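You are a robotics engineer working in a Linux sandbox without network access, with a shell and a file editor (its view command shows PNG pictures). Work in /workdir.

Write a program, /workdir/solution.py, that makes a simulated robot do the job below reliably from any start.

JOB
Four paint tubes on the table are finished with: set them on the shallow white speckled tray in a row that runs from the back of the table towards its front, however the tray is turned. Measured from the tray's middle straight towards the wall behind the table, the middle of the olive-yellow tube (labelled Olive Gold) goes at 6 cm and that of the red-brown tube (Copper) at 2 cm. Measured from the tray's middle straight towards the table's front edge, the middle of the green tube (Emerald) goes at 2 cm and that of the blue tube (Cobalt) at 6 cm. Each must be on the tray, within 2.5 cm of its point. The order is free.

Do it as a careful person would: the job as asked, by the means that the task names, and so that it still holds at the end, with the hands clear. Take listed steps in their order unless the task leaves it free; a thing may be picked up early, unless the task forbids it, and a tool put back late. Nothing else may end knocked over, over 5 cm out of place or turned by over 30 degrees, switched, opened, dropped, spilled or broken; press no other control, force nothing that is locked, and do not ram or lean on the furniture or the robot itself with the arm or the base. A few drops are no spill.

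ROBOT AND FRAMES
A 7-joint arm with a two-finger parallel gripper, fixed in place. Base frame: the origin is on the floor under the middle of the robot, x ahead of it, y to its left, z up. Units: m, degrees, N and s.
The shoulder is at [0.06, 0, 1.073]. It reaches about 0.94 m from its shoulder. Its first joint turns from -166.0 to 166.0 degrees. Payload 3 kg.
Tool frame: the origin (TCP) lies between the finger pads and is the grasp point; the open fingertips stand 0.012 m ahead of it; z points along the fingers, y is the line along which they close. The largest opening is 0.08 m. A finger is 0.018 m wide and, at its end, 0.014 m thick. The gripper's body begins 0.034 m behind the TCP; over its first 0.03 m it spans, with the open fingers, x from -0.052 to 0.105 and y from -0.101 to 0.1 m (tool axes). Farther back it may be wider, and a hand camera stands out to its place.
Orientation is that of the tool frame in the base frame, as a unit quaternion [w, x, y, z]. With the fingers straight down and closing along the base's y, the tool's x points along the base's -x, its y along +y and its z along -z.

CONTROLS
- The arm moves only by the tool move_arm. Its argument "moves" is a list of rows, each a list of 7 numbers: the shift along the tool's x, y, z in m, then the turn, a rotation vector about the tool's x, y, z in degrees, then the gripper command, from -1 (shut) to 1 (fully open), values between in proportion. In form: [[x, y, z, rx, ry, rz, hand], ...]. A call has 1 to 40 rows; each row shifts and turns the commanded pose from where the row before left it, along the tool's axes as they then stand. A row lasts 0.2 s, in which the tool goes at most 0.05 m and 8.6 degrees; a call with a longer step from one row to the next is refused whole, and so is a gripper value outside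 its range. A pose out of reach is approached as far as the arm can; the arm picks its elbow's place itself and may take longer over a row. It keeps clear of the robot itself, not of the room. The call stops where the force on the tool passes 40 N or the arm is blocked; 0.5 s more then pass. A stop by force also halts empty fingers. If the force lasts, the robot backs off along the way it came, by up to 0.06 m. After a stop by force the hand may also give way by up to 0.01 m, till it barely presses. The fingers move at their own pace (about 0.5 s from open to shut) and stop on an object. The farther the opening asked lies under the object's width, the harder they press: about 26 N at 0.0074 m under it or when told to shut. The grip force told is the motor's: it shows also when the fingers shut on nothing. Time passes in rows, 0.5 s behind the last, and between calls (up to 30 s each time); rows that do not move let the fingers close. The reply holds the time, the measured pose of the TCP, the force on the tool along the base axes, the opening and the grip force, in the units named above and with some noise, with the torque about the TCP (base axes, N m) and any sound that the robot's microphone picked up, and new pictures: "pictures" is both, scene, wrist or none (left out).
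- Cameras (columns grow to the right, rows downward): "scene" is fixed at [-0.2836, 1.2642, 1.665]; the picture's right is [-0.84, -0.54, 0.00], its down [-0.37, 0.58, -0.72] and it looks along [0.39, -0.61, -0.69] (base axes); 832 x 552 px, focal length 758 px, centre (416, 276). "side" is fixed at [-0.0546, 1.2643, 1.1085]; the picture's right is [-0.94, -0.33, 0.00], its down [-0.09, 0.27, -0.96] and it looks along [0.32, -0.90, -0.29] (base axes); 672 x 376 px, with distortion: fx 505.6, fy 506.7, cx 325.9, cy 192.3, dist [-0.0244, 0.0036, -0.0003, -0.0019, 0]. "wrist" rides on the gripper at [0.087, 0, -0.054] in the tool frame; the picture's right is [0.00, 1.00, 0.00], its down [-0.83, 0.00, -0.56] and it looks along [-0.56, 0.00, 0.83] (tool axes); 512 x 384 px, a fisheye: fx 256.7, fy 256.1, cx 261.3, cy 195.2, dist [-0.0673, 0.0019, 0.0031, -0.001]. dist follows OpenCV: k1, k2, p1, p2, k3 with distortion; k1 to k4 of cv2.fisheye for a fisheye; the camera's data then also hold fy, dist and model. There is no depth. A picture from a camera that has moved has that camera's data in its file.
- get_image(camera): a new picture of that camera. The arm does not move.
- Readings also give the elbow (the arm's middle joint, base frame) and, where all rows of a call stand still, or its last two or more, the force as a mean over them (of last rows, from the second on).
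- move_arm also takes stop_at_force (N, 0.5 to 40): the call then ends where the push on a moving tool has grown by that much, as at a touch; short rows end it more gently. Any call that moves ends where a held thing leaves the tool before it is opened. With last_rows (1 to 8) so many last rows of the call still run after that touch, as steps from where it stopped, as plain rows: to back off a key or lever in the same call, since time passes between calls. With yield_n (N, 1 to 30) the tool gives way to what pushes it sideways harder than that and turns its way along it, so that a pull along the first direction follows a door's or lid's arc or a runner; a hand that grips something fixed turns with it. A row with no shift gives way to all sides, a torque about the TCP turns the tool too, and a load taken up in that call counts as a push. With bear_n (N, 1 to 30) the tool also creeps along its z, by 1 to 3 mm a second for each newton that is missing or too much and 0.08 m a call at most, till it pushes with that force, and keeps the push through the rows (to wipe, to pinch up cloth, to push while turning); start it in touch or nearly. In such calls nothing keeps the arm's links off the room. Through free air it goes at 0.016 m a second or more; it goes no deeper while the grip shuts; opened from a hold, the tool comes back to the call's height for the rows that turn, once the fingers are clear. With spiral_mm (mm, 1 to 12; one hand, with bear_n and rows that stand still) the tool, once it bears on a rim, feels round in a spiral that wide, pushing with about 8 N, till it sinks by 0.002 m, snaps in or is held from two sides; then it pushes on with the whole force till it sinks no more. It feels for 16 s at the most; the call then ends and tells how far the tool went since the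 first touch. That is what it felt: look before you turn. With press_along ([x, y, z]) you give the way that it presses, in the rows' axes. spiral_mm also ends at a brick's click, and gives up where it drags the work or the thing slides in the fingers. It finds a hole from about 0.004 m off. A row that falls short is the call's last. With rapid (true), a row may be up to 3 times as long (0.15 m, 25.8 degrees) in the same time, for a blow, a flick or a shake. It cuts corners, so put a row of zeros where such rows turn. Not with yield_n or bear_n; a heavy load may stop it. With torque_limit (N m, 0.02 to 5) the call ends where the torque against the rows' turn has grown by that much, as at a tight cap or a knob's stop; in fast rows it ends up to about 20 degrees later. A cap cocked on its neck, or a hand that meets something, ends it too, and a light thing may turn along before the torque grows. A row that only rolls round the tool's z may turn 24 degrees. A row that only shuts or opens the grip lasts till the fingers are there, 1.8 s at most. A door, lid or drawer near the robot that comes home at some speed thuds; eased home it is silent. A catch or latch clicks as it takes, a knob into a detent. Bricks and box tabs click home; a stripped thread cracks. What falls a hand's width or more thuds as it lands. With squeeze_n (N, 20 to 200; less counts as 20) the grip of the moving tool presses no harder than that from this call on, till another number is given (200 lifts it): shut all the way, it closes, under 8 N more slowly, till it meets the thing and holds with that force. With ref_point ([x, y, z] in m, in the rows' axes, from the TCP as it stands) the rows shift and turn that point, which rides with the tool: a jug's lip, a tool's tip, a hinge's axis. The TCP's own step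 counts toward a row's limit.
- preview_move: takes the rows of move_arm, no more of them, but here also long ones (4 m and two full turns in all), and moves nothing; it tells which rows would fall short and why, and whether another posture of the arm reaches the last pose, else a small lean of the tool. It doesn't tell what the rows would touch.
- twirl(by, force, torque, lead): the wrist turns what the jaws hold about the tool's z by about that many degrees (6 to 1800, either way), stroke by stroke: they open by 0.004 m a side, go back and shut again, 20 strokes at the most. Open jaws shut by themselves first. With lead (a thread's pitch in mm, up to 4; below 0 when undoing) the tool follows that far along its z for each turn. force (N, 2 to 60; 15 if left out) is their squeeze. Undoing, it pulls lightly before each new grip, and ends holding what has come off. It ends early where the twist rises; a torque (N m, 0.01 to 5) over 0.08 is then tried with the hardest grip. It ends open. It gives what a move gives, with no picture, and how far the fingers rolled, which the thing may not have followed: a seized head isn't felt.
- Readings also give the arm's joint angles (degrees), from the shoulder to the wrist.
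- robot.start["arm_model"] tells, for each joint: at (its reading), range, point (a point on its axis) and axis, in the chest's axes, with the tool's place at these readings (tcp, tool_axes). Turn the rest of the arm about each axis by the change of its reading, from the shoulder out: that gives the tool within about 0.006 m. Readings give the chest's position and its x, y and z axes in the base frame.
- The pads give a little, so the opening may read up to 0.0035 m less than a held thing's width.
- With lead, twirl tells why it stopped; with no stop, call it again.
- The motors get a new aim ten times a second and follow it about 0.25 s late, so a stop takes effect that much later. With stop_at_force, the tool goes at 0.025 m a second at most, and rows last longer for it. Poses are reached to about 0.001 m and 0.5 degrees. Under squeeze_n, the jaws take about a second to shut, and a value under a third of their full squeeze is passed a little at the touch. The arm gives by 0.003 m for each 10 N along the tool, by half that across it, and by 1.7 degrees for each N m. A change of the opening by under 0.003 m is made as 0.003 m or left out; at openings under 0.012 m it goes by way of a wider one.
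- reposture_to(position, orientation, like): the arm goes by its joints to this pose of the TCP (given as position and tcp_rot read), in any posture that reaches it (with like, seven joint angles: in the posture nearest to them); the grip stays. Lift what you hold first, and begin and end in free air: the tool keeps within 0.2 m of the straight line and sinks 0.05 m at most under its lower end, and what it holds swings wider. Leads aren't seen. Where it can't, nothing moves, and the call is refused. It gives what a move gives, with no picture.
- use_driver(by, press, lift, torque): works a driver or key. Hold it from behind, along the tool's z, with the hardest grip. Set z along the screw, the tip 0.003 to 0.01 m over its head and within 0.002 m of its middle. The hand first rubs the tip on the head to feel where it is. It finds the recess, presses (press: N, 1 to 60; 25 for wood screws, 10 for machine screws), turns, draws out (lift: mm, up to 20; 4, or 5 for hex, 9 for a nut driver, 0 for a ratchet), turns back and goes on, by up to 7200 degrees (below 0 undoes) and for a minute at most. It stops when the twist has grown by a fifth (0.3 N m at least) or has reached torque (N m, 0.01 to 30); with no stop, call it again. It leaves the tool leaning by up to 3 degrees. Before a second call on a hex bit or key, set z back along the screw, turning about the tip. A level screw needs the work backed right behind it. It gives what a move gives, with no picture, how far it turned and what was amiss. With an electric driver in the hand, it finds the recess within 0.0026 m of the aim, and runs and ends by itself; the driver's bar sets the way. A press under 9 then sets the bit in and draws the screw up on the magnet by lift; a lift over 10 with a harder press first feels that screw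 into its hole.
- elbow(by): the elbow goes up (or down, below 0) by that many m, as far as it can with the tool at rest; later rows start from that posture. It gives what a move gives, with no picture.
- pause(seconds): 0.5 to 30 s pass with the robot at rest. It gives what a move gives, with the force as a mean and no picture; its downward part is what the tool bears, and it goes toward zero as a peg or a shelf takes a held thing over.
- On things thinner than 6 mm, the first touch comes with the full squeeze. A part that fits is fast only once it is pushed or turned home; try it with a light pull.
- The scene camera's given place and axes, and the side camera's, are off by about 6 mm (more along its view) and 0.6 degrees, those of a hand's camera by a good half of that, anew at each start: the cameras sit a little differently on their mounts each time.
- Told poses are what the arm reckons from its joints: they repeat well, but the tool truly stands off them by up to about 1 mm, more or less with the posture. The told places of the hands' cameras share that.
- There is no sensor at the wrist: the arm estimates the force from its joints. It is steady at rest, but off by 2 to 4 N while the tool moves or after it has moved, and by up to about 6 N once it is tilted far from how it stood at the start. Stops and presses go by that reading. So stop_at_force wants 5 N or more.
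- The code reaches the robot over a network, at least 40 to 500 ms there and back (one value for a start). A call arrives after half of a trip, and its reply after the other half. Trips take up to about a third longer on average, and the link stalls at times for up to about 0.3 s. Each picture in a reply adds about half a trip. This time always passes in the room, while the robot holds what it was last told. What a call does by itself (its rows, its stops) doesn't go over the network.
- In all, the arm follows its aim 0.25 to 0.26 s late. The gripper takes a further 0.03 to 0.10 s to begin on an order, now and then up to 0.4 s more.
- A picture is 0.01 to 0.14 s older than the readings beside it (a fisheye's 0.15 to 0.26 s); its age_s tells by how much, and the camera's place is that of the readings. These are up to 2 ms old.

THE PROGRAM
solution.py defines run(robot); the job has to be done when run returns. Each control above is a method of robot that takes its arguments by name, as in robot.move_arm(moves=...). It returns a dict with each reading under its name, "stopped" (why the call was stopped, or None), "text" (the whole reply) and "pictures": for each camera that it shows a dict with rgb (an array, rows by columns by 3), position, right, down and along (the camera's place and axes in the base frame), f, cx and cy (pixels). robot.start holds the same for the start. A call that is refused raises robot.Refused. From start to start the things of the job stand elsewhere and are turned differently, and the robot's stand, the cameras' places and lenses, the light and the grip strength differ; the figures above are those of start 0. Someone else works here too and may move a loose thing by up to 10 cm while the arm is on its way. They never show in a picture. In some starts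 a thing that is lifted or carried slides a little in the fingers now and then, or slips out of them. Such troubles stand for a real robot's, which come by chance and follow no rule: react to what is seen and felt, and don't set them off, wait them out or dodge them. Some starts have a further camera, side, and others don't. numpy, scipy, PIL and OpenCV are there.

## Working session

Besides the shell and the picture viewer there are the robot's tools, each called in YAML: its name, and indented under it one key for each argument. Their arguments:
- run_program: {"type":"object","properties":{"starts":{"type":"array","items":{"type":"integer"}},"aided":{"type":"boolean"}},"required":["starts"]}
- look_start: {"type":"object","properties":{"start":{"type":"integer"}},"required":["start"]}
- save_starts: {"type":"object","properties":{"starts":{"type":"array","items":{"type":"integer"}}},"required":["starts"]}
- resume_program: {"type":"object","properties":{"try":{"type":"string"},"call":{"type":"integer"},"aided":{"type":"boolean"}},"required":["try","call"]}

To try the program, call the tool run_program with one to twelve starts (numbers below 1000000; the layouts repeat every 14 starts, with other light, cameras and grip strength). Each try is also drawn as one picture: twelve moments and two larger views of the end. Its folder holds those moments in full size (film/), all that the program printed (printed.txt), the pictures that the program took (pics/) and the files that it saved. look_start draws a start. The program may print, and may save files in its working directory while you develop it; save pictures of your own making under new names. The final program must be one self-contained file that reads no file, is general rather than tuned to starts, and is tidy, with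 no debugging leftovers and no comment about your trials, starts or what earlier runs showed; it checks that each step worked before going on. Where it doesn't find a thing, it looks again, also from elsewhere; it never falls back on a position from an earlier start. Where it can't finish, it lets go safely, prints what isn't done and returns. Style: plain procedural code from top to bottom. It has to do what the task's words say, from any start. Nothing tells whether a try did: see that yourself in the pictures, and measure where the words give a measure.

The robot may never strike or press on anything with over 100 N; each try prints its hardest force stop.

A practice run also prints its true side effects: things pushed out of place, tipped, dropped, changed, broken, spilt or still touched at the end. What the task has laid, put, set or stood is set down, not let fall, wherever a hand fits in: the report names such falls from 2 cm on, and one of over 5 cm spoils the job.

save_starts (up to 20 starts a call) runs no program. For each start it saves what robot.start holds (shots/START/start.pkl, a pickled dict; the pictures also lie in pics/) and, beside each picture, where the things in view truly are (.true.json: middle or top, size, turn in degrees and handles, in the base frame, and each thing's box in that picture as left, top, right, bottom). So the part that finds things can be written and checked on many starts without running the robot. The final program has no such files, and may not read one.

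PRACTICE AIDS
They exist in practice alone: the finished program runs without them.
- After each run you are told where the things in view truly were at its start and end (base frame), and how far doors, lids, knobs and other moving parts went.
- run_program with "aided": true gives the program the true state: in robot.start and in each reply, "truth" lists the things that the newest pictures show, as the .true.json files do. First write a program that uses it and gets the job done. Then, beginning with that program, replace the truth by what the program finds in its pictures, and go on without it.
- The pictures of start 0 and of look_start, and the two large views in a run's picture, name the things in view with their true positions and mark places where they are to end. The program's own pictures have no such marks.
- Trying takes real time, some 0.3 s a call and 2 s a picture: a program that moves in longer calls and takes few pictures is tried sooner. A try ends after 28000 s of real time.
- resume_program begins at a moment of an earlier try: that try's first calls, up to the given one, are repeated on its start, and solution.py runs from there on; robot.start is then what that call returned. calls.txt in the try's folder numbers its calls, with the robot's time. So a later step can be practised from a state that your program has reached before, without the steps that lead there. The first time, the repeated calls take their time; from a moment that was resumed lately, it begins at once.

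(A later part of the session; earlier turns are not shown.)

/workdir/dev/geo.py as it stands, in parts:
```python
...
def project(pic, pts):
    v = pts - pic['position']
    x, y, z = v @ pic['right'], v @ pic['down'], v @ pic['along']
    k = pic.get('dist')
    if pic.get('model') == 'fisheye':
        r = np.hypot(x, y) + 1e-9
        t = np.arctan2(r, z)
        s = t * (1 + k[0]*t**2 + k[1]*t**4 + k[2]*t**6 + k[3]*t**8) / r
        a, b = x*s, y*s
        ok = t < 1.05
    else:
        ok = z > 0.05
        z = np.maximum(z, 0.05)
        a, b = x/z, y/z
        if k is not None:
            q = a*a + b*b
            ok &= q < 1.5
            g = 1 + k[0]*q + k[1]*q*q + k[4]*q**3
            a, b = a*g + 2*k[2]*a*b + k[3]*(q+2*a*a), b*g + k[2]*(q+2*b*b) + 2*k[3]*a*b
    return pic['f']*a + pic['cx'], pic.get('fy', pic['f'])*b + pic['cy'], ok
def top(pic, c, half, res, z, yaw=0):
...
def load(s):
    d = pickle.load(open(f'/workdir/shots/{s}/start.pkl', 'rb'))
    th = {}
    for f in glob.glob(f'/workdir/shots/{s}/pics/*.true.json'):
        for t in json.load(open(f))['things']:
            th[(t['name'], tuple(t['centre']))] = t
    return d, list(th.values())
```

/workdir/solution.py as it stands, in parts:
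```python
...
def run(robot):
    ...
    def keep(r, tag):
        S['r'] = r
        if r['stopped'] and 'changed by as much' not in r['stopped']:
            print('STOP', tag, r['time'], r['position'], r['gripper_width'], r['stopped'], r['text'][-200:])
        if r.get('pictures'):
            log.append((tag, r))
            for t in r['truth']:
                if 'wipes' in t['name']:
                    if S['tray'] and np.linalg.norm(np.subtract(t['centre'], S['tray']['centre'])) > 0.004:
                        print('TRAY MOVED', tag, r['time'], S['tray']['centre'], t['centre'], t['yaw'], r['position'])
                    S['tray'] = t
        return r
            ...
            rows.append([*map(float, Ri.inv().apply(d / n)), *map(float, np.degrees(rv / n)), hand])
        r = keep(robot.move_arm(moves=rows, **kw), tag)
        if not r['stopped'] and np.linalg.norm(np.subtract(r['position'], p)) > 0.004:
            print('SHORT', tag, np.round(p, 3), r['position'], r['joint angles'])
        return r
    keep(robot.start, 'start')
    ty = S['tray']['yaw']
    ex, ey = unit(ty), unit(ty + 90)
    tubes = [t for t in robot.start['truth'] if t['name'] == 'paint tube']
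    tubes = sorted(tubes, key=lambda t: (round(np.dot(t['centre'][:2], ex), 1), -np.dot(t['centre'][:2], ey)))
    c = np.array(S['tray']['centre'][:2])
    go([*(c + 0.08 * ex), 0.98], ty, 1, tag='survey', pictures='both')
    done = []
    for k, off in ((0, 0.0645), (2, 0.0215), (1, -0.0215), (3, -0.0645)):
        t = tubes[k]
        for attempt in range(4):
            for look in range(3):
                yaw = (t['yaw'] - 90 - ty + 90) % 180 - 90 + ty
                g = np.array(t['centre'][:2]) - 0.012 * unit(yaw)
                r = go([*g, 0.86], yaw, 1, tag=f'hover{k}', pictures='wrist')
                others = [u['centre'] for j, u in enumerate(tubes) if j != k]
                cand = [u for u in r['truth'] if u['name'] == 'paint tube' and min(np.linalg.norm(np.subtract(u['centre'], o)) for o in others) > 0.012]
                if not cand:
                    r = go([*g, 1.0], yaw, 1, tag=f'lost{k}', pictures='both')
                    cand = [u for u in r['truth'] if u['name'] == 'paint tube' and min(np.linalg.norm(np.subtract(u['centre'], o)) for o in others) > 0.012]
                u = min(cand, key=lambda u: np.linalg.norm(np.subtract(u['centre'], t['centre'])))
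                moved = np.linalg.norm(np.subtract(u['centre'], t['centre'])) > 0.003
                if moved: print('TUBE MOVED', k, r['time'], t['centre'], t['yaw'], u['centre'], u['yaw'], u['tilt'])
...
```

```bash
cd /workdir && cat > dev/data.py <<'EOF'
import numpy as np, pickle, glob, sys
sys.path.insert(0,'/workdir/dev')
from geo import load
def unit(a): return np.array([np.cos(np.radians(a)), np.sin(np.radians(a))])
def start_set(rng):
    for s in rng:
        d, th = load(s)
        tr = [t for t in th if 'wipes' in t['name']][0]
        ex, ey = unit(tr['yaw']), unit(tr['yaw']+90)
        tubes = sorted([t for t in th if t['name']=='paint tube'], key=lambda t: (np.dot(t['centre'][:2],ex)>np.dot(tr['centre'][:2],ex), -np.dot(t['centre'][:2],ey)))
        yield s, d, tr, dict(zip(('olive','green','copper','blue'), tubes))
def logs(pat='/workdir/runs/00[267]_*/log.pkl'):
    for f in sorted(glob.glob(pat)):
        for i,(tag,r) in enumerate(pickle.load(open(f,'rb'))):
            yield f.split('/')[-2], i, tag, r
EOF
cat > dev/stats.py <<'EOF'
from data import *
from geo import *
import matplotlib
EOF
python3 -c "import matplotlib" ; cat > dev/stats.py <<'EOF'
from data import *
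from geo import *
def wb(im):
    f=im.reshape(-1,3).astype('f4'); mx,mn=f.max(1),f.min(1)
    g=f[(mx<250)&(mn>25)&(mx-mn<0.3*mx)]
    return np.median(g/g.mean(1,keepdims=True),0)
H={}
crops=[]
def add(key,pic,t,save=False):
    big=top(pic,t['centre'],(0.2,0.2),0.004,0.768)
    w=wb(big)
    im=top(pic,t['centre'],(0.055,0.025),0.001,t['centre'][2]+0.002,t['yaw']-90)
    f=im.astype('f4')/w
    hsv=cv2.cvtColor(f/255,cv2.COLOR_RGB2HSV).reshape(-1,3)
    h=np.histogram2d((hsv[:,0]+30)%360,hsv[:,1],bins=(180,50),range=((0,360),(0,1)))[0]
    H[key]=H.get(key,0)+h
    return cv2.resize(np.clip(f,0,255).astype('u1'),None,fx=2,fy=2,interpolation=cv2.INTER_CUBIC)
for s,d,tr,T in start_set(range(80)):
    for k,t in T.items(): add(('scene',k),d['pictures']['scene'],t)
names=('olive','green','copper','blue')
rows={}
for run,i,tag,r in logs('/workdir/runs/00[67]_*/log.pkl'):
    if tag.startswith('hover'):
        t=min([u for u in r['truth'] if u['name']=='paint tube'],key=lambda u:np.linalg.norm(np.subtract(u['centre'],r['position'])))
        rows.setdefault(run,{})[tag]=add(('wrist',names[int(tag[5])]),r['pictures']['wrist'],t)
out=[]
for cam in('scene','wrist'):
    row=[]
    for k in names:
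        h=np.log1p(H[cam,k].T[::-1]); h=(255*h/np.log1p(H[cam,k][:,15:].max())).clip(0,255).astype('u1')
        im=cv2.applyColorMap(cv2.resize(h,(720,200),interpolation=cv2.INTER_NEAREST),cv2.COLORMAP_INFERNO)
        for a in range(0,330,30):
            cv2.line(im,((a+30)*2,0),((a+30)*2,200),(90,90,90),1); cv2.putText(im,str(a),((a+30)*2,12),0,0.4,(255,255,255),1)
        for q in (0.2,0.4,0.6,0.8): cv2.line(im,(0,int(200-200*q)),(720,int(200-200*q)),(90,90,90),1)
        cv2.putText(im,cam+' '+k,(400,40),0,0.7,(255,255,255),1)
        row.append(im)
    out.append(np.vstack(row))
cv2.imwrite('dev/a.png',np.hstack(out))
R=[np.vstack([v[f'hover{k}'] for k in range(4)]) for v in rows.values()]
cv2.imwrite('dev/b.png',np.vstack([np.hstack(R[:8]),np.hstack(R[8:16])])[:,:,::-1])
EOF
python3 dev/stats.py
```

```text
Traceback (most recent call last):
  File "<string>", line 1, in <module>
    import matplotlib
ModuleNotFoundError: No module named 'matplotlib'
```

View /workdir/dev/a.png

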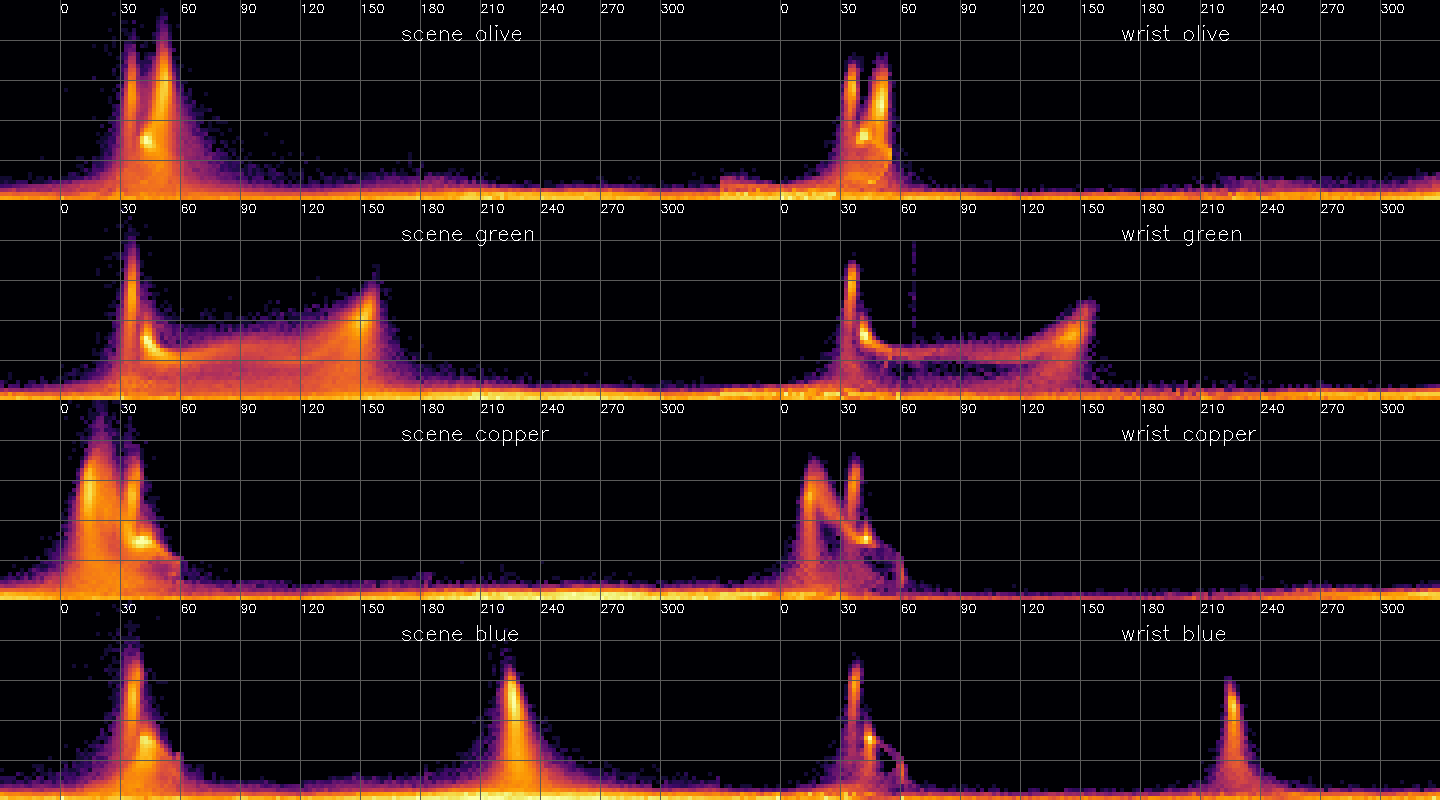

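View /workdir/dev/b.png

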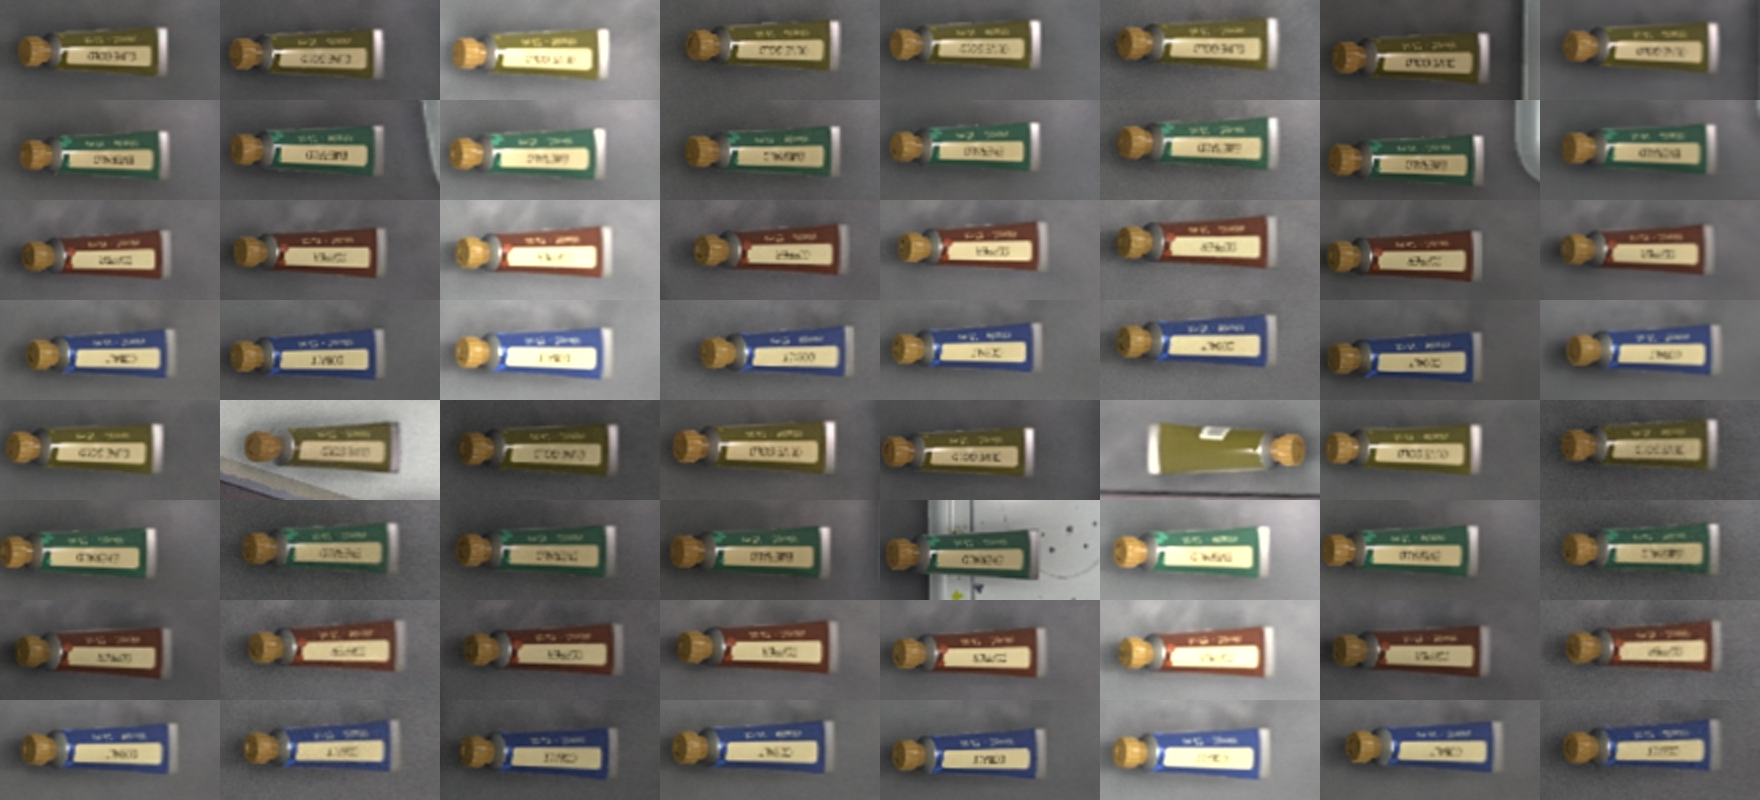

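```bash
cd /workdir && python3 -c "
import sys; sys.path.insert(0,'dev')
from geo import *
ims=[]
for s in (2,7,10,13):
    d,th=load(s)
    ims.append(top(d['pictures']['scene'],(0.15,0.65),(0.95,0.55),0.002,0.764,0)[:,:,::-1])
cv2.imwrite('dev/a.png',np.vstack([np.hstack(ims[:2]),np.hstack(ims[2:])]))
L=pickle.load(open('runs/006_start1/log.pkl','rb'))
ims=[]
for tag,r in L:
    if tag in('survey','over0','over3','up3','end'):
        ims.append(top(r['pictures']['wrist'],(0.193,0.498),(0.09,0.12),0.0005,0.764,0)[:,:,::-1].copy())
        cv2.rectangle(ims[-1],(180-137,240-201),(180+137,240+201),(0,0,255),1)
cv2.imwrite('dev/b.png',np.hstack(ims))
"
```

```text
(no output)
```

View /workdir/dev/a.png

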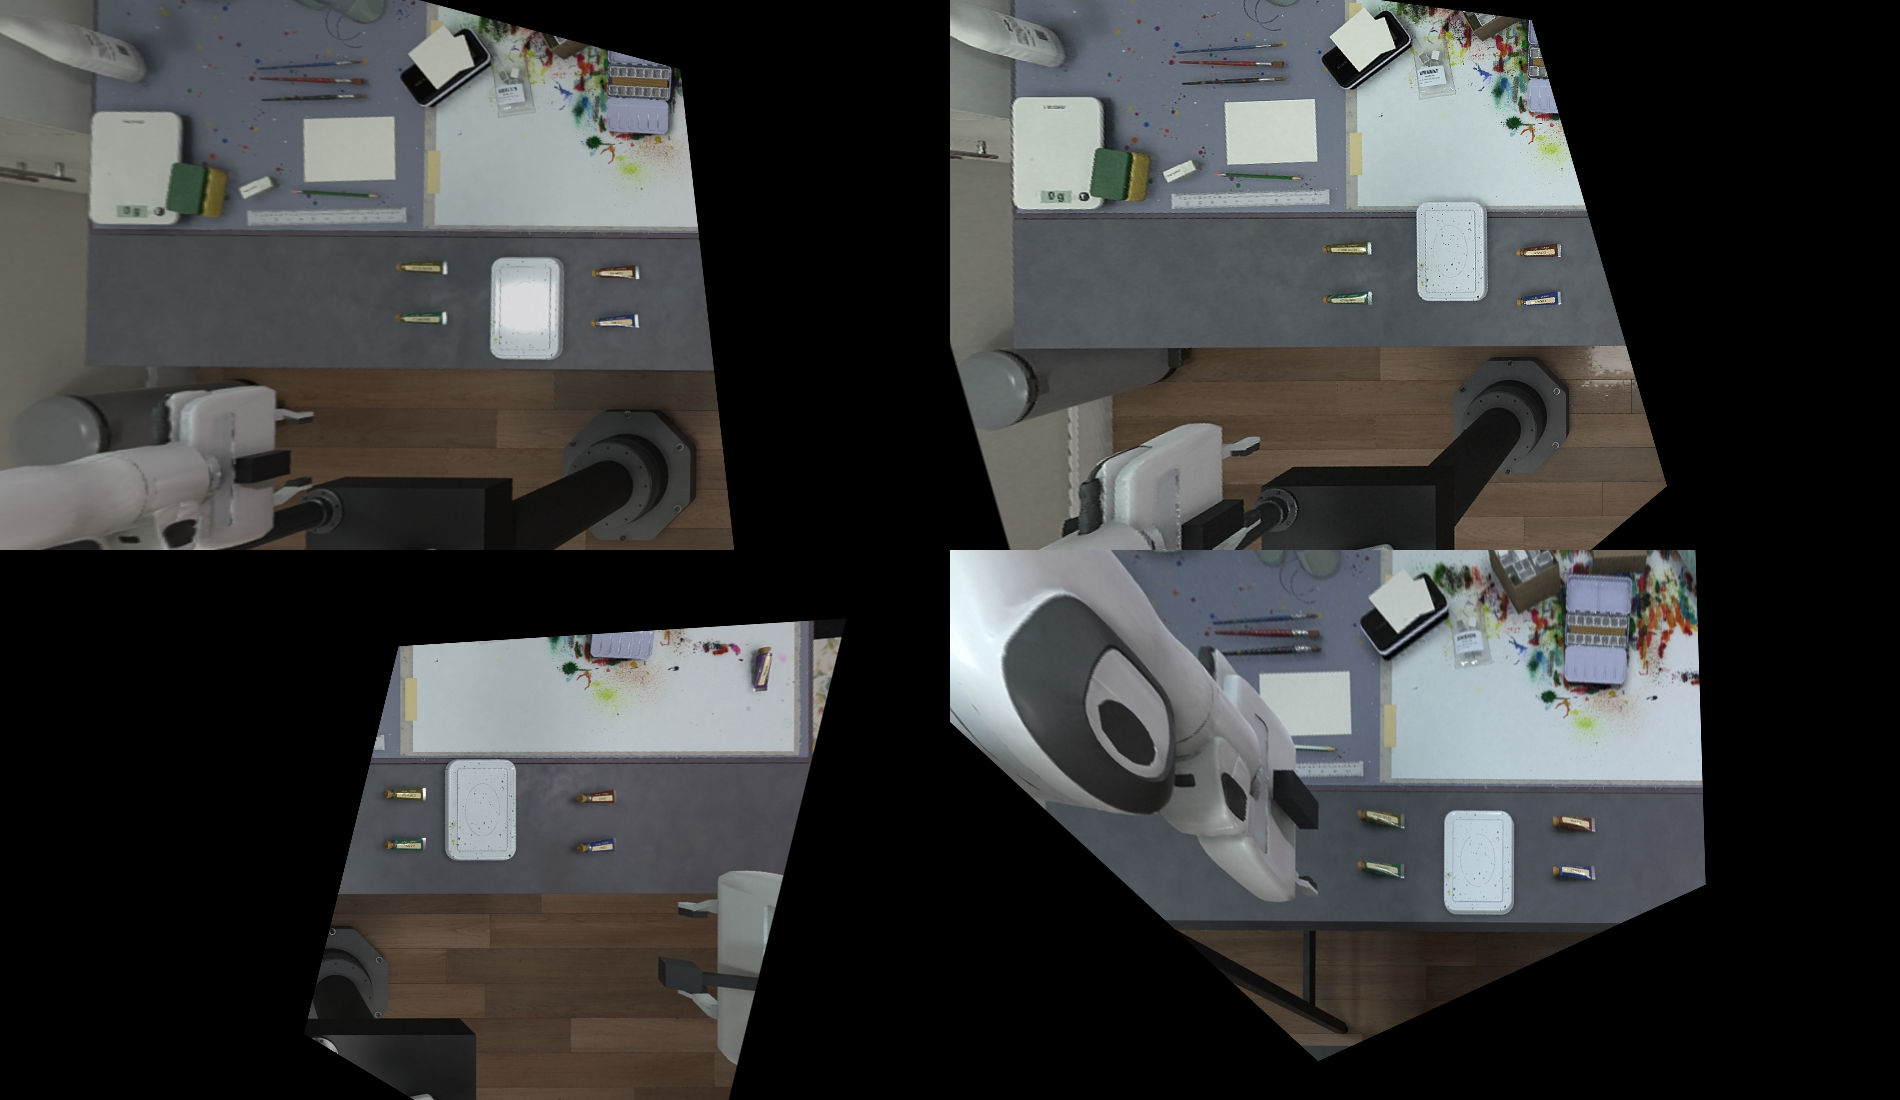

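View /workdir/dev/b.png

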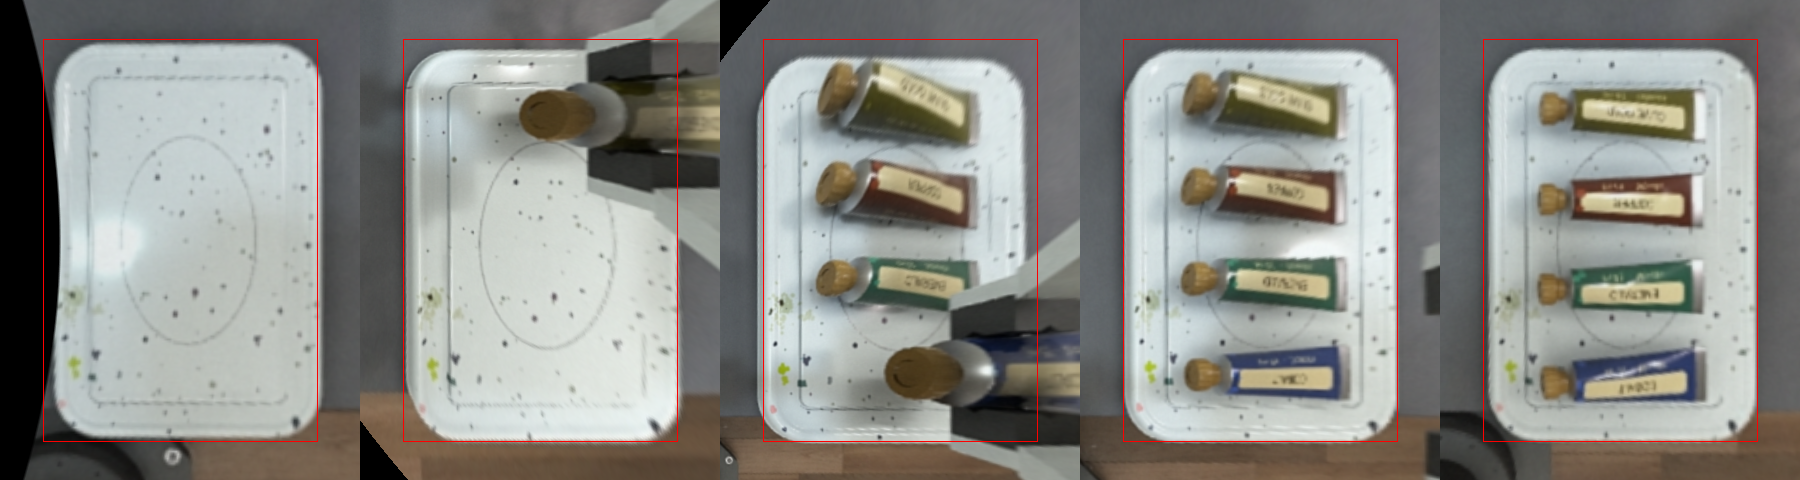

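```bash
cd /workdir && cp solution.py dev/aided_v1.py && cat > dev/part1.py <<'EOF'
"""Set four paint tubes on the speckled tray, in a row from the back of the table to its front.

The scene camera tells roughly where things are; the hand camera measures them.
Lengths are in metres and angles in degrees, in the base frame unless said otherwise.
A pose on the table is an array [x, y, heading]; a tube heads towards its cap.
"""
import cv2
import numpy as np
from scipy.spatial.transform import Rotation

# Where each tube's middle belongs, measured from the tray's middle towards the wall.
POINTS = {"olive-yellow": 0.06, "red-brown": 0.02, "green": -0.02, "blue": -0.06}
# Each tube's paint: lowest hue, highest hue and least saturation.
PAINTS = {"olive-yellow": (46, 66, 0.38), "red-brown": (0, 24, 0.30),
          "green": (120, 178, 0.22), "blue": (210, 246, 0.30)}

TABLE_HEIGHT = 0.76
TRAY_HEIGHT = 0.010
TRAY_HALF = np.array([0.099, 0.0675])
TRAY_CORNER = 0.022
TUBE_AXIS_HEIGHT = 0.007    # of a lying tube, at its middle
TUBE_SLOPE = 0.12           # its axis rises towards the cap
SHOULDER = np.array([0.06, 0.0])


# ---------------------------------------------------------------- plane geometry

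def unit(angle):
    return np.array([np.cos(np.radians(angle)), np.sin(np.radians(angle))])


def bearing(vector):
    return np.degrees(np.arctan2(vector[1], vector[0]))


def wrap(angle, period=360):
    return (angle + period / 2) % period - period / 2


def to_base(pose, points):
    """Points given along and across a pose's heading, in the base frame."""
    return pose[:2] + np.asarray(points) @ np.array([unit(pose[2]), unit(pose[2] + 90)])


def to_local(pose, points):
    return (np.asarray(points) - pose[:2]) @ np.array([unit(pose[2]), unit(pose[2] + 90)]).T


def square_grid(half, step):
    line = np.arange(-round(half / step), round(half / step) + 1) * step
    return np.dstack(np.meshgrid(line, line))


def outside_tray(tray, points):
    """Distance of points from the tray's outline, below zero on the tray."""
    beyond = np.abs(to_local(tray, points)) - (TRAY_HALF - TRAY_CORNER)
    return (np.linalg.norm(np.maximum(beyond, 0), axis=-1)
            + np.minimum(beyond.max(axis=-1), 0) - TRAY_CORNER)


def support_height(tray, point):
    return TABLE_HEIGHT + (TRAY_HEIGHT if outside_tray(tray, point) < 0 else 0)


def tube_half_width(along):
    return np.interp(along, [-0.039, 0.026, 0.034], [0.0135, 0.0095, 0.0075])


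# ---------------------------------------------------------------- pictures

def sample(picture, image, points, height):
    """The image's values where the picture shows these points, and whether it shows them."""
    heights = np.broadcast_to(height, points.shape[:-1])[..., None]
    rays = np.concatenate([points, heights], axis=-1) - picture["position"]
    x, y, z = (rays @ picture[axis] for axis in ("right", "down", "along"))
    if picture.get("model") == "fisheye":
        radius = np.hypot(x, y) + 1e-9
        angle = np.arctan2(radius, z)
        scale = angle * np.polyval([*picture["dist"][::-1], 1], angle ** 2) / radius
        shown = (angle < 1.02) & (y < 0.23 * z)  # inside the lens and short of the fingers
    else:
        scale = 1 / np.maximum(z, 0.05)
        shown = z > 0.05
    column = picture["cx"] + picture["f"] * x * scale
    row = picture["cy"] + picture.get("fy", picture["f"]) * y * scale
    shown &= (column > 1) & (row > 1) & (column < image.shape[1] - 2) & (row < image.shape[0] - 2)
    values = cv2.remap(image, column.astype(np.float32), row.astype(np.float32), cv2.INTER_LINEAR)
    values[~shown] = 0
    return values, shown


def prepare(picture, shift=(0, 0)):
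    """The picture with its camera shifted, and with maps of the colours that matter."""
    picture = dict(picture, position=picture["position"] + np.append(shift, 0))
    along = picture["along"]
    middle = picture["position"] + along * (TABLE_HEIGHT - picture["position"][2]) / along[2]
    rgb = picture["rgb"].astype(np.float32)

    # The table, the tray and the paper are all grey or white: they give the colour cast.
    patch, shown = sample(picture, rgb, middle[:2] + square_grid(0.25, 0.005), TABLE_HEIGHT)
    top, bottom = patch.max(axis=2), patch.min(axis=2)
    greys = patch[shown & (top < 250) & (bottom > 20) & (bottom > 0.7 * top)]
    if len(greys) > 50:
        rgb /= np.median(greys / greys.mean(axis=1, keepdims=True), axis=0)
    hue, saturation, value = cv2.split(cv2.cvtColor(rgb / 255, cv2.COLOR_RGB2HSV))

    def band(lowest, highest, least):
        inside = (highest - lowest) / 2 - np.abs(wrap(hue - (lowest + highest) / 2))
        return (np.clip(inside / 4 + 0.5, 0, 1) * np.clip((saturation - least) / 0.1 + 0.5, 0, 1)
                * (value > 0.06)).astype(np.float32)

    picture["paints"] = np.dstack([band(*paint) for paint in PAINTS.values()])
    picture["tube"] = np.dstack([np.maximum(band(0, 178, 0.2), band(*PAINTS["blue"])),
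                                 band(28, 43, 0.42)])  # paint and label; cap
    picture["wood"] = band(8, 42, 0.22)
    picture["white"] = np.log(cv2.GaussianBlur(rgb.min(axis=2), (0, 0), 0.7) + 30)
    return picture


def peaks(scores, grid, headings, count, apart):
    """The best poses in a stack of score maps (one map for each heading), well apart."""
    best, found = scores.max(axis=0), []
    while len(found) < count and best.max() > 0:
        row, column = np.unravel_index(best.argmax(), best.shape)
        found.append(np.append(grid[row, column], headings[scores[:, row, column].argmax()]))
        best[np.linalg.norm(grid - grid[row, column], axis=2) < apart] = 0
    return found


# ---------------------------------------------------------------- the tray and the table

def tray_outline():
    """Points round the tray and their outward normals, in the tray's own frame."""
    half = TRAY_HALF - TRAY_CORNER
    corners = half * np.array([[1, 1], [-1, 1], [-1, -1], [1, -1]])
    inner, normals = [], []
    for index, corner in enumerate(corners):
        side = corners[(index + 1) % 4] - corner
        for angle in (15, 35, 55, 75):
            inner.append(corner)
            normals.append(unit(90 * index + angle))
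        for part in np.linspace(0, 1, round(np.linalg.norm(side) / 0.006)):
            inner.append(corner + part * side)
            normals.append(unit(90 * index + 90))
    return np.array(inner) + TRAY_CORNER * np.array(normals), np.array(normals)


def fit_tray(picture, tray):
    """Fit the outline to the white edge nearby; gives the pose and the share of it that fits."""
    outline, normals = tray_outline()
    levers = np.column_stack([normals, outline[:, 0] * normals[:, 1] - outline[:, 1] * normals[:, 0]])
    for span in (14, 10, 6, 6):
        offsets = np.arange(-span - 3, span + 4) * 0.001
        across = to_base(tray, outline[:, None] + offsets[:, None] * normals[:, None])
        white, shown = sample(picture, picture["white"], across, TABLE_HEIGHT + 0.004)
        steps = cv2.filter2D(white, -1, np.array([[1, 1, 1, 0, -1, -1, -1]]) / 3)[:, 3:-3]
        errors = offsets[3:-3][steps.argmax(axis=1)]
        shown = shown.all(axis=1)
        edge = shown & (steps.max(axis=1) > 0.1)
        change = np.zeros(3)
        for _ in range(6):
            weighted = levers.T * edge / (1 + ((errors - levers @ change) / 0.003) ** 2)
            change = np.linalg.solve(weighted @ levers + np.diag([0.1, 0.1, 0.001]), weighted @ errors)
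        tray = np.append(to_base(tray, change[:2]), tray[2] + np.degrees(change[2]))
    fits = edge & (np.abs(errors - levers @ change) < 0.004)
    held_both_ways = np.linalg.eigvalsh(normals[fits].T @ normals[fits])[0] > 5
    return tray, held_both_ways * fits.sum() / max(shown.sum(), 40)


def find_tray(picture, middle, half):
    """The tray's pose within a square round middle, or None."""
    grid = middle + square_grid(half, 0.005)
    white, shown = sample(picture, picture["white"], grid, TABLE_HEIGHT + 0.004)
    if shown.sum() < 500:
        return None
    grey = np.median(white[shown])
    white = np.where(shown, np.clip(white - grey, -0.4, 0.6), 0).astype(np.float32)
    headings, scores = np.arange(0, 180, 6), []
    for heading in headings:
        outside = outside_tray(np.array([0, 0, heading]), square_grid(0.14, 0.005))
        kernel = -np.sign(outside) * (np.abs(outside) < 0.012)
        kernel = kernel / np.where(kernel > 0, (kernel > 0).sum(), (kernel < 0).sum())
        scores.append(cv2.filter2D(white, -1, kernel, borderType=cv2.BORDER_CONSTANT))
    fits = [fit_tray(picture, pose) for pose in peaks(np.array(scores), grid, headings, 10, 0.04)]
    tray, share = max(fits, key=lambda fit: fit[1], default=(None, 0))
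    return tray if share > 0.62 else None


def find_front_edge(pictures, tray):
    """The long straight border between floor and table that runs between robot and tray.

    Gives a pose on it that heads towards the wall, or None.
    """
    grid = tray[:2] + square_grid(0.45, 0.003)
    points, inward = [], []
    for picture in pictures:
        wood, shown = sample(picture, picture["wood"], grid, TABLE_HEIGHT)
        wood = cv2.GaussianBlur(wood, (0, 0), 1.5)
        slope = np.dstack(np.gradient(wood)[::-1])
        steep = np.linalg.norm(slope, axis=2)
        border = (steep > 0.12) & (cv2.erode(shown.astype(np.uint8), np.ones((11, 11))) > 0)
        points.extend(grid[border])
        inward.extend(-slope[border] / steep[border, None])
    points, inward = np.reshape(points, (-1, 2)), np.reshape(inward, (-1, 2))
    best, back = np.zeros(len(points), bool), None
    for angle in range(360):
        depth = points @ unit(angle)
        usable = (inward @ unit(angle) > 0.95) & (depth > 0.15) & (depth < tray[:2] @ unit(angle))
        if usable.sum() > best.sum():
            counts = np.convolve(np.bincount((depth[usable] / 0.004).astype(int)), [1, 1, 1], "same")
            on_line = usable & (np.abs(depth - (counts.argmax() + 0.5) * 0.004) < 0.008)
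            if on_line.sum() > best.sum():
                best, back = on_line, angle
    if best.sum() < 150 or np.ptp(points[best] @ unit(back + 90)) < 0.2:
        return None
    line = cv2.fitLine(points[best].astype(np.float32), cv2.DIST_HUBER, 0.002, 1e-4, 1e-4).ravel()
    return np.append(line[2:], back + wrap(bearing(line[:2]) + 90 - back, 180))


# ---------------------------------------------------------------- the tubes

def tube_template(points):
    """Weights for the 'tube' maps at points of a tube's frame: plus on it, minus round it."""
    along, across = points[..., 0], np.abs(points[..., 1])
    off_body = np.maximum(across - tube_half_width(along), -0.034 - along)
    off_cap = np.maximum(across - 0.0075, along - 0.0445)
    layers = []
    for off, part, weight in ((off_body, along < 0.025, 1.0), (off_cap, along > 0.032, 0.5)):
        on, around = part & (off < 0), part & (off >= 0) & (off < 0.006)
        layers.append(weight * (on / on.sum() - around / around.sum()))
    return np.stack(layers, axis=-1)


def fit_tube(picture, tube, tray):
    """Fit the template nearby; gives the pose, its score and each paint's share of the body."""
    points = square_grid(0.052, 0.0016).reshape(-1, 2)
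    weights = tube_template(points)
    points, weights = points[weights.any(axis=1)], weights[weights.any(axis=1)]
    for step in (0.004, 0.002, 0.001, 0.0005):
        heights = support_height(tray, tube[:2]) + TUBE_AXIS_HEIGHT + TUBE_SLOPE * points[:, 0]
        trials = [np.append(place, tube[2] + turn * step * 1500)
                  for place in to_base(tube, square_grid(2 * step, step).reshape(-1, 2))
                  for turn in range(-2, 3)]
        places = np.array([to_base(trial, points) for trial in trials])
        scores = (sample(picture, picture["tube"], places, heights)[0] * weights).sum(axis=(1, 2))
        tube = trials[scores.argmax()]
    paints, shown = sample(picture, picture["paints"], to_base(tube, points)[None], heights)
    whole = shown[0, weights.sum(axis=1) > 0].mean() > 0.95
    return tube, scores.max() * whole, paints[0, weights[:, 0] > 0].mean(axis=0)


def find_tubes(picture, middle, half, tray, front):
    """The poses, by name, of the tubes seen on the table within a square round middle."""
    grid = middle + square_grid(half, 0.003)
    maps, _ = sample(picture, picture["tube"], grid, TABLE_HEIGHT + 0.013)
    headings, scores = np.arange(0, 360, 12), []
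    for heading in headings:
        kernel = tube_template(to_local(np.array([0, 0, heading]), square_grid(0.054, 0.003)))
        scores.append(sum(cv2.filter2D(maps[..., layer], -1, kernel[..., layer]) for layer in (0, 1)))
    on_table = (to_local(front, grid)[..., 0] > -0.01) & (np.linalg.norm(grid - SHOULDER, axis=2) < 0.92)
    found, best = {}, dict.fromkeys(PAINTS, 0.7)
    for pose in peaks(np.array(scores) * on_table - 0.35, grid, headings, 14, 0.015):
        tube, score, shares = fit_tube(picture, pose, tray)
        name = list(PAINTS)[shares.argmax()]
        if score > best[name] and shares.max() > max(0.08, 0.6 * shares.sum()):
            found[name], best[name] = tube, score
    return found
EOF
cat > dev/eval_scene.py <<'EOF'
from data import *
import part1 as S, time, sys
names=dict(zip(('olive','green','copper','blue'),('olive-yellow','green','red-brown','blue')))
E=[];TE=[]
t0=time.time()
for s,d,tr,T in start_set(range(int(sys.argv[1]),int(sys.argv[2]))):
    pic=S.prepare(d['pictures']['scene'])
    tray=S.find_tray(pic,S.SHOULDER,1.0)
    if tray is None: print(s,'NO TRAY', S.fit_tray(pic,np.array([*tr['centre'][:2],tr['yaw']+90]))); continue
    e=tray[:2]-tr['centre'][:2]; share=S.fit_tray(pic,tray)[1]
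    front=S.find_front_edge([pic],tray)
    fe=None if front is None else round(S.wrap(front[2]-tr['yaw']-90),1)
    if front is None: front=np.array([*(tray[:2]-0.2*S.unit(tr['yaw']+90)),tr['yaw']+90])
    tubes=S.find_tubes(pic,tray[:2],0.5,tray,front)
    row=[]
    for k,t in T.items():
        if names[k] not in tubes:
            row.append(k+' MISSING '+str(S.fit_tube(pic,np.array([*(t['centre'][:2]+e),t['yaw']+90]),tray)[1:])); continue
        p=tubes[names[k]]; _,sc,sh=S.fit_tube(pic,p,tray)
        de=np.linalg.norm(p[:2]-e-t['centre'][:2]); da=S.wrap(p[2]-t['yaw']-90)
        TE.append((de,abs(da),sc,sh.max()))
        if de>0.015 or abs(da)>10 or sc<0.8 or sh.max()<0.14: row.append(f'{k} {de:.3f} {da:.0f} sc {sc:.2f} {sh.round(2)}')
    E.append((np.linalg.norm(e),abs(S.wrap(tray[2]-tr['yaw']-90,180)),share))
    if row or np.linalg.norm(e)>0.03 or share<0.75 or fe is None or abs(fe)>2: print(s,'tray',e.round(3),round(share,2),'edge',fe,row)
np.set_printoptions(precision=3,suppress=True)
print(np.percentile(E,[0,50,95,100],axis=0)); print(np.percentile(TE,[0,5,50,95,100],axis=0)); print(time.time()-t0)
EOF
cd dev && python3 eval_scene.py 0 80
```

```text
1 NO TRAY (array([ 0.19201942,  0.4920611 , 90.41479083]), np.float64(0.5510204081632653))
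9 tray [0.    0.012] 0.73 edge 0.7 []
12 NO TRAY (array([ 0.2231011 ,  0.68555801, 89.87256823]), np.float64(1.0))
22 tray [ 0.005 -0.001] 0.67 edge -0.3 []
25 tray [0.435 0.179] 0.68 edge None ['olive MISSING (np.float64(0.0), array([0.04832177, 0.04975261, 0.        , 0.        ], dtype=float32))', 'green MISSING (np.float64(0.0), array([0., 0., 0., 0.], dtype=float32))', 'copper MISSING (np.float64(0.6089579777144488), array([0.       , 0.5695344, 0.       , 0.       ], dtype=float32))', 'blue MISSING (np.float64(0.0725833995970855), array([0.        , 0.02674187, 0.        , 0.        ], dtype=float32))']
26 tray [-0.005 -0.003] 0.71 edge 0.0 []
27 tray [0.008 0.004] 0.6 edge -0.3 []
30 tray [-0.002  0.004] 0.85 edge -0.1 ['blue 0.000 0 sc 0.79 [0.   0.   0.   0.37]']
32 tray [0.004 0.007] 0.68 edge 0.1 []
35 tray [ 0.006 -0.012] 0.71 edge 0.0 []
40 tray [ 0.003 -0.01 ] 0.7 edge -0.3 []
42 NO TRAY (array([ 0.26050381,  0.64290294, 90.15196777]), np.float64(0.5510204081632653))
43 tray [ 0.002 -0.022] 0.71 edge -0.3 []
51 tray [ 0.006 -0.   ] 0.69 edge -0.9 []
52 NO TRAY (array([ 0.14949453,  0.67515029, 89.60255579]), np.float64(0.5204081632653061))
57 tray [0.006 0.011] 0.73 edge -0.0 []
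59 tray [-0.005  0.004] 0.95 edge 0.7 ['blue 0.015 0 sc 0.86 [0.   0.   0.   0.27]']
60 tray [ 0.016 -0.004] 0.71 edge 0.2 []
61 tray [0.001 0.   ] 0.74 edge -0.2 []
62 tray [ 0.01  -0.001] 0.8 edge 0.0 ['blue 0.005 3 sc 0.79 [0.   0.   0.   0.47]']
63 tray [-0.002  0.015] 0.66 edge -0.2 []
64 NO TRAY (array([ 0.50798566,  0.19877631, 45.91725845]), np.float64(0.7244897959183674))
70 NO TRAY (array([ 0.26151699,  0.63834198, 89.16689595]), np.float64(0.6224489795918368))
72 tray [-0.006  0.001] 0.7 edge 0.5 []
77 tray [-0.013  0.006] 0.68 edge -0.1 []
79 NO TRAY (array([ 0.19171006,  0.67777078, 90.34783773]), np.float64(0.6122448979591837))
[[0.001 0.002 0.602]
 [0.01  0.33  0.888]
 [0.021 0.901 1.   ]
 [0.471 1.622 1.   ]]
[[0.    0.    0.788 0.216]
 [0.001 0.    0.867 0.291]
 [0.003 0.75  1.093 0.428]
 [0.008 1.5   1.31  0.539]
 [0.015 2.75  1.364 0.573]]
84.55739402770996
```

```bash
cd /workdir/dev && cat > sil.py <<'EOF'
from data import *
import part1 as S, cv2
outline,normals=S.tray_outline()
rows=[]
def collect(pic,tr):
    tray=np.array([*tr['centre'][:2],tr['yaw']+90])
    offs=np.arange(-30,31)*0.001
    across=S.to_base(tray,outline[:,None]+offs[:,None]*normals[:,None])
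    w,sh=S.sample(pic,pic['white'],across,0.764)
    st=cv2.filter2D(w,-1,np.array([[1,1,1,0,-1,-1,-1]])/3)[:,3:-3]
    P=S.to_base(tray,outline); N=S.to_base(tray,normals)-tray[:2]
    c=((pic['position'][:2]-P)*N).sum(1)/(pic['position'][2]-0.764)
    for i in range(len(outline)):
        if sh[i].all() and st[i].max()>0.1: rows.append((c[i],offs[3:-3][st[i].argmax()],np.abs(normals[i]).max()>0.99,np.abs(normals[i,0])>0.9))
for which in ('scene','wrist'):
    rows=[]
    if which=='scene':
        for s,d,tr,T in start_set(range(80)): collect(S.prepare(d['pictures']['scene']),tr)
    else:
        for run,i,tag,r in logs():
            tr=[t for t in r['truth'] if 'wipes' in t['name']]
            if tr and tag[:2] in ('ov','up','en','su'): collect(S.prepare(r['pictures']['wrist']),tr[0])
    R=np.array(rows)
    print(which)
    for lo in np.arange(-1.6,1.6,0.32):
        out=[]
        for sel in ((R[:,2]>0)&(R[:,3]>0),(R[:,2]>0)&(R[:,3]==0),R[:,2]==0):
            m=(R[:,0]>=lo)&(R[:,0]<lo+0.32)&sel
            out.append(f'{m.sum():5d} {np.percentile(R[m,1]*1000,[25,50,75]).round(0)}' if m.sum()>10 else '   -')
        print(f'{lo+.16:5.2f}',*out)
EOF
python3 sil.py; python3 -c "
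from geo import *
ims=[]
for s in (1,42,52,79,25):
    d,th=load(s); tr=[t for t in th if 'wipes' in t['name']][0]
    im=top(d['pictures']['scene'],tr['centre'],(0.095,0.125),0.0005,0.764,tr['yaw'])[:,:,::-1].copy()
    cv2.rectangle(im,(190-135,250-198),(190+135,250+198),(0,0,255),1); ims.append(im)
cv2.imwrite('a.png',np.hstack(ims))"
```

```text
scene
-1.44    15 [-8. -8. -8.]    78 [-6. 18. 27.]    26 [-4. 12. 20.]
-1.12   105 [-2.  5. 11.]   338 [-2.  7. 18.]    91 [-4.  2.  9.]
-0.80   463 [-3.  1.  7.]   806 [-2.  3. 10.]   204 [-6. -1.  6.]
-0.48   314 [-4.  3.  8.]   468 [-5. -2.  4.]   223 [-6. -1.  4.]
-0.16   538 [-4.  2.  7.]   572 [-1.  1.  3.]   162 [-6. -1.  5.]
 0.16   345 [-7. -1.  7.]   494 [-2.  3.  7.]   204 [-5.  0.  6.]
 0.48   480 [-2.  5. 10.]   702 [-3.  5.  8.]   238 [-3.  2.  7.]
 0.80   120 [2. 4. 8.]   546 [ 1.  3. 11.]   100 [-7.  2.  7.]
 1.12    15 [18. 18. 18.]   156 [-12.  -8.  -2.]    22 [-7.  1. 12.]
 1.44    -    -    -
wrist
-1.44   303 [-5.  4. 11.]    -    -
-1.12   805 [1. 6. 9.]    -    74 [0. 5. 8.]
-0.80   853 [0. 3. 6.]    26 [0. 0. 0.]   275 [-1.  2.  6.]
-0.48  1655 [-2.  1.  5.]   442 [-2.  0.  4.]   528 [-2.  1.  4.]
-0.16   640 [0. 2. 3.]   828 [-2.  2.  4.]   373 [-1.  2.  5.]
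 0.16    -  3403 [1. 5. 6.]   279 [0. 3. 6.]
 0.48    -    51 [3. 3. 6.]    -
 0.80    -    -    -
 1.12    -    -    -
 1.44    -    -    -
```

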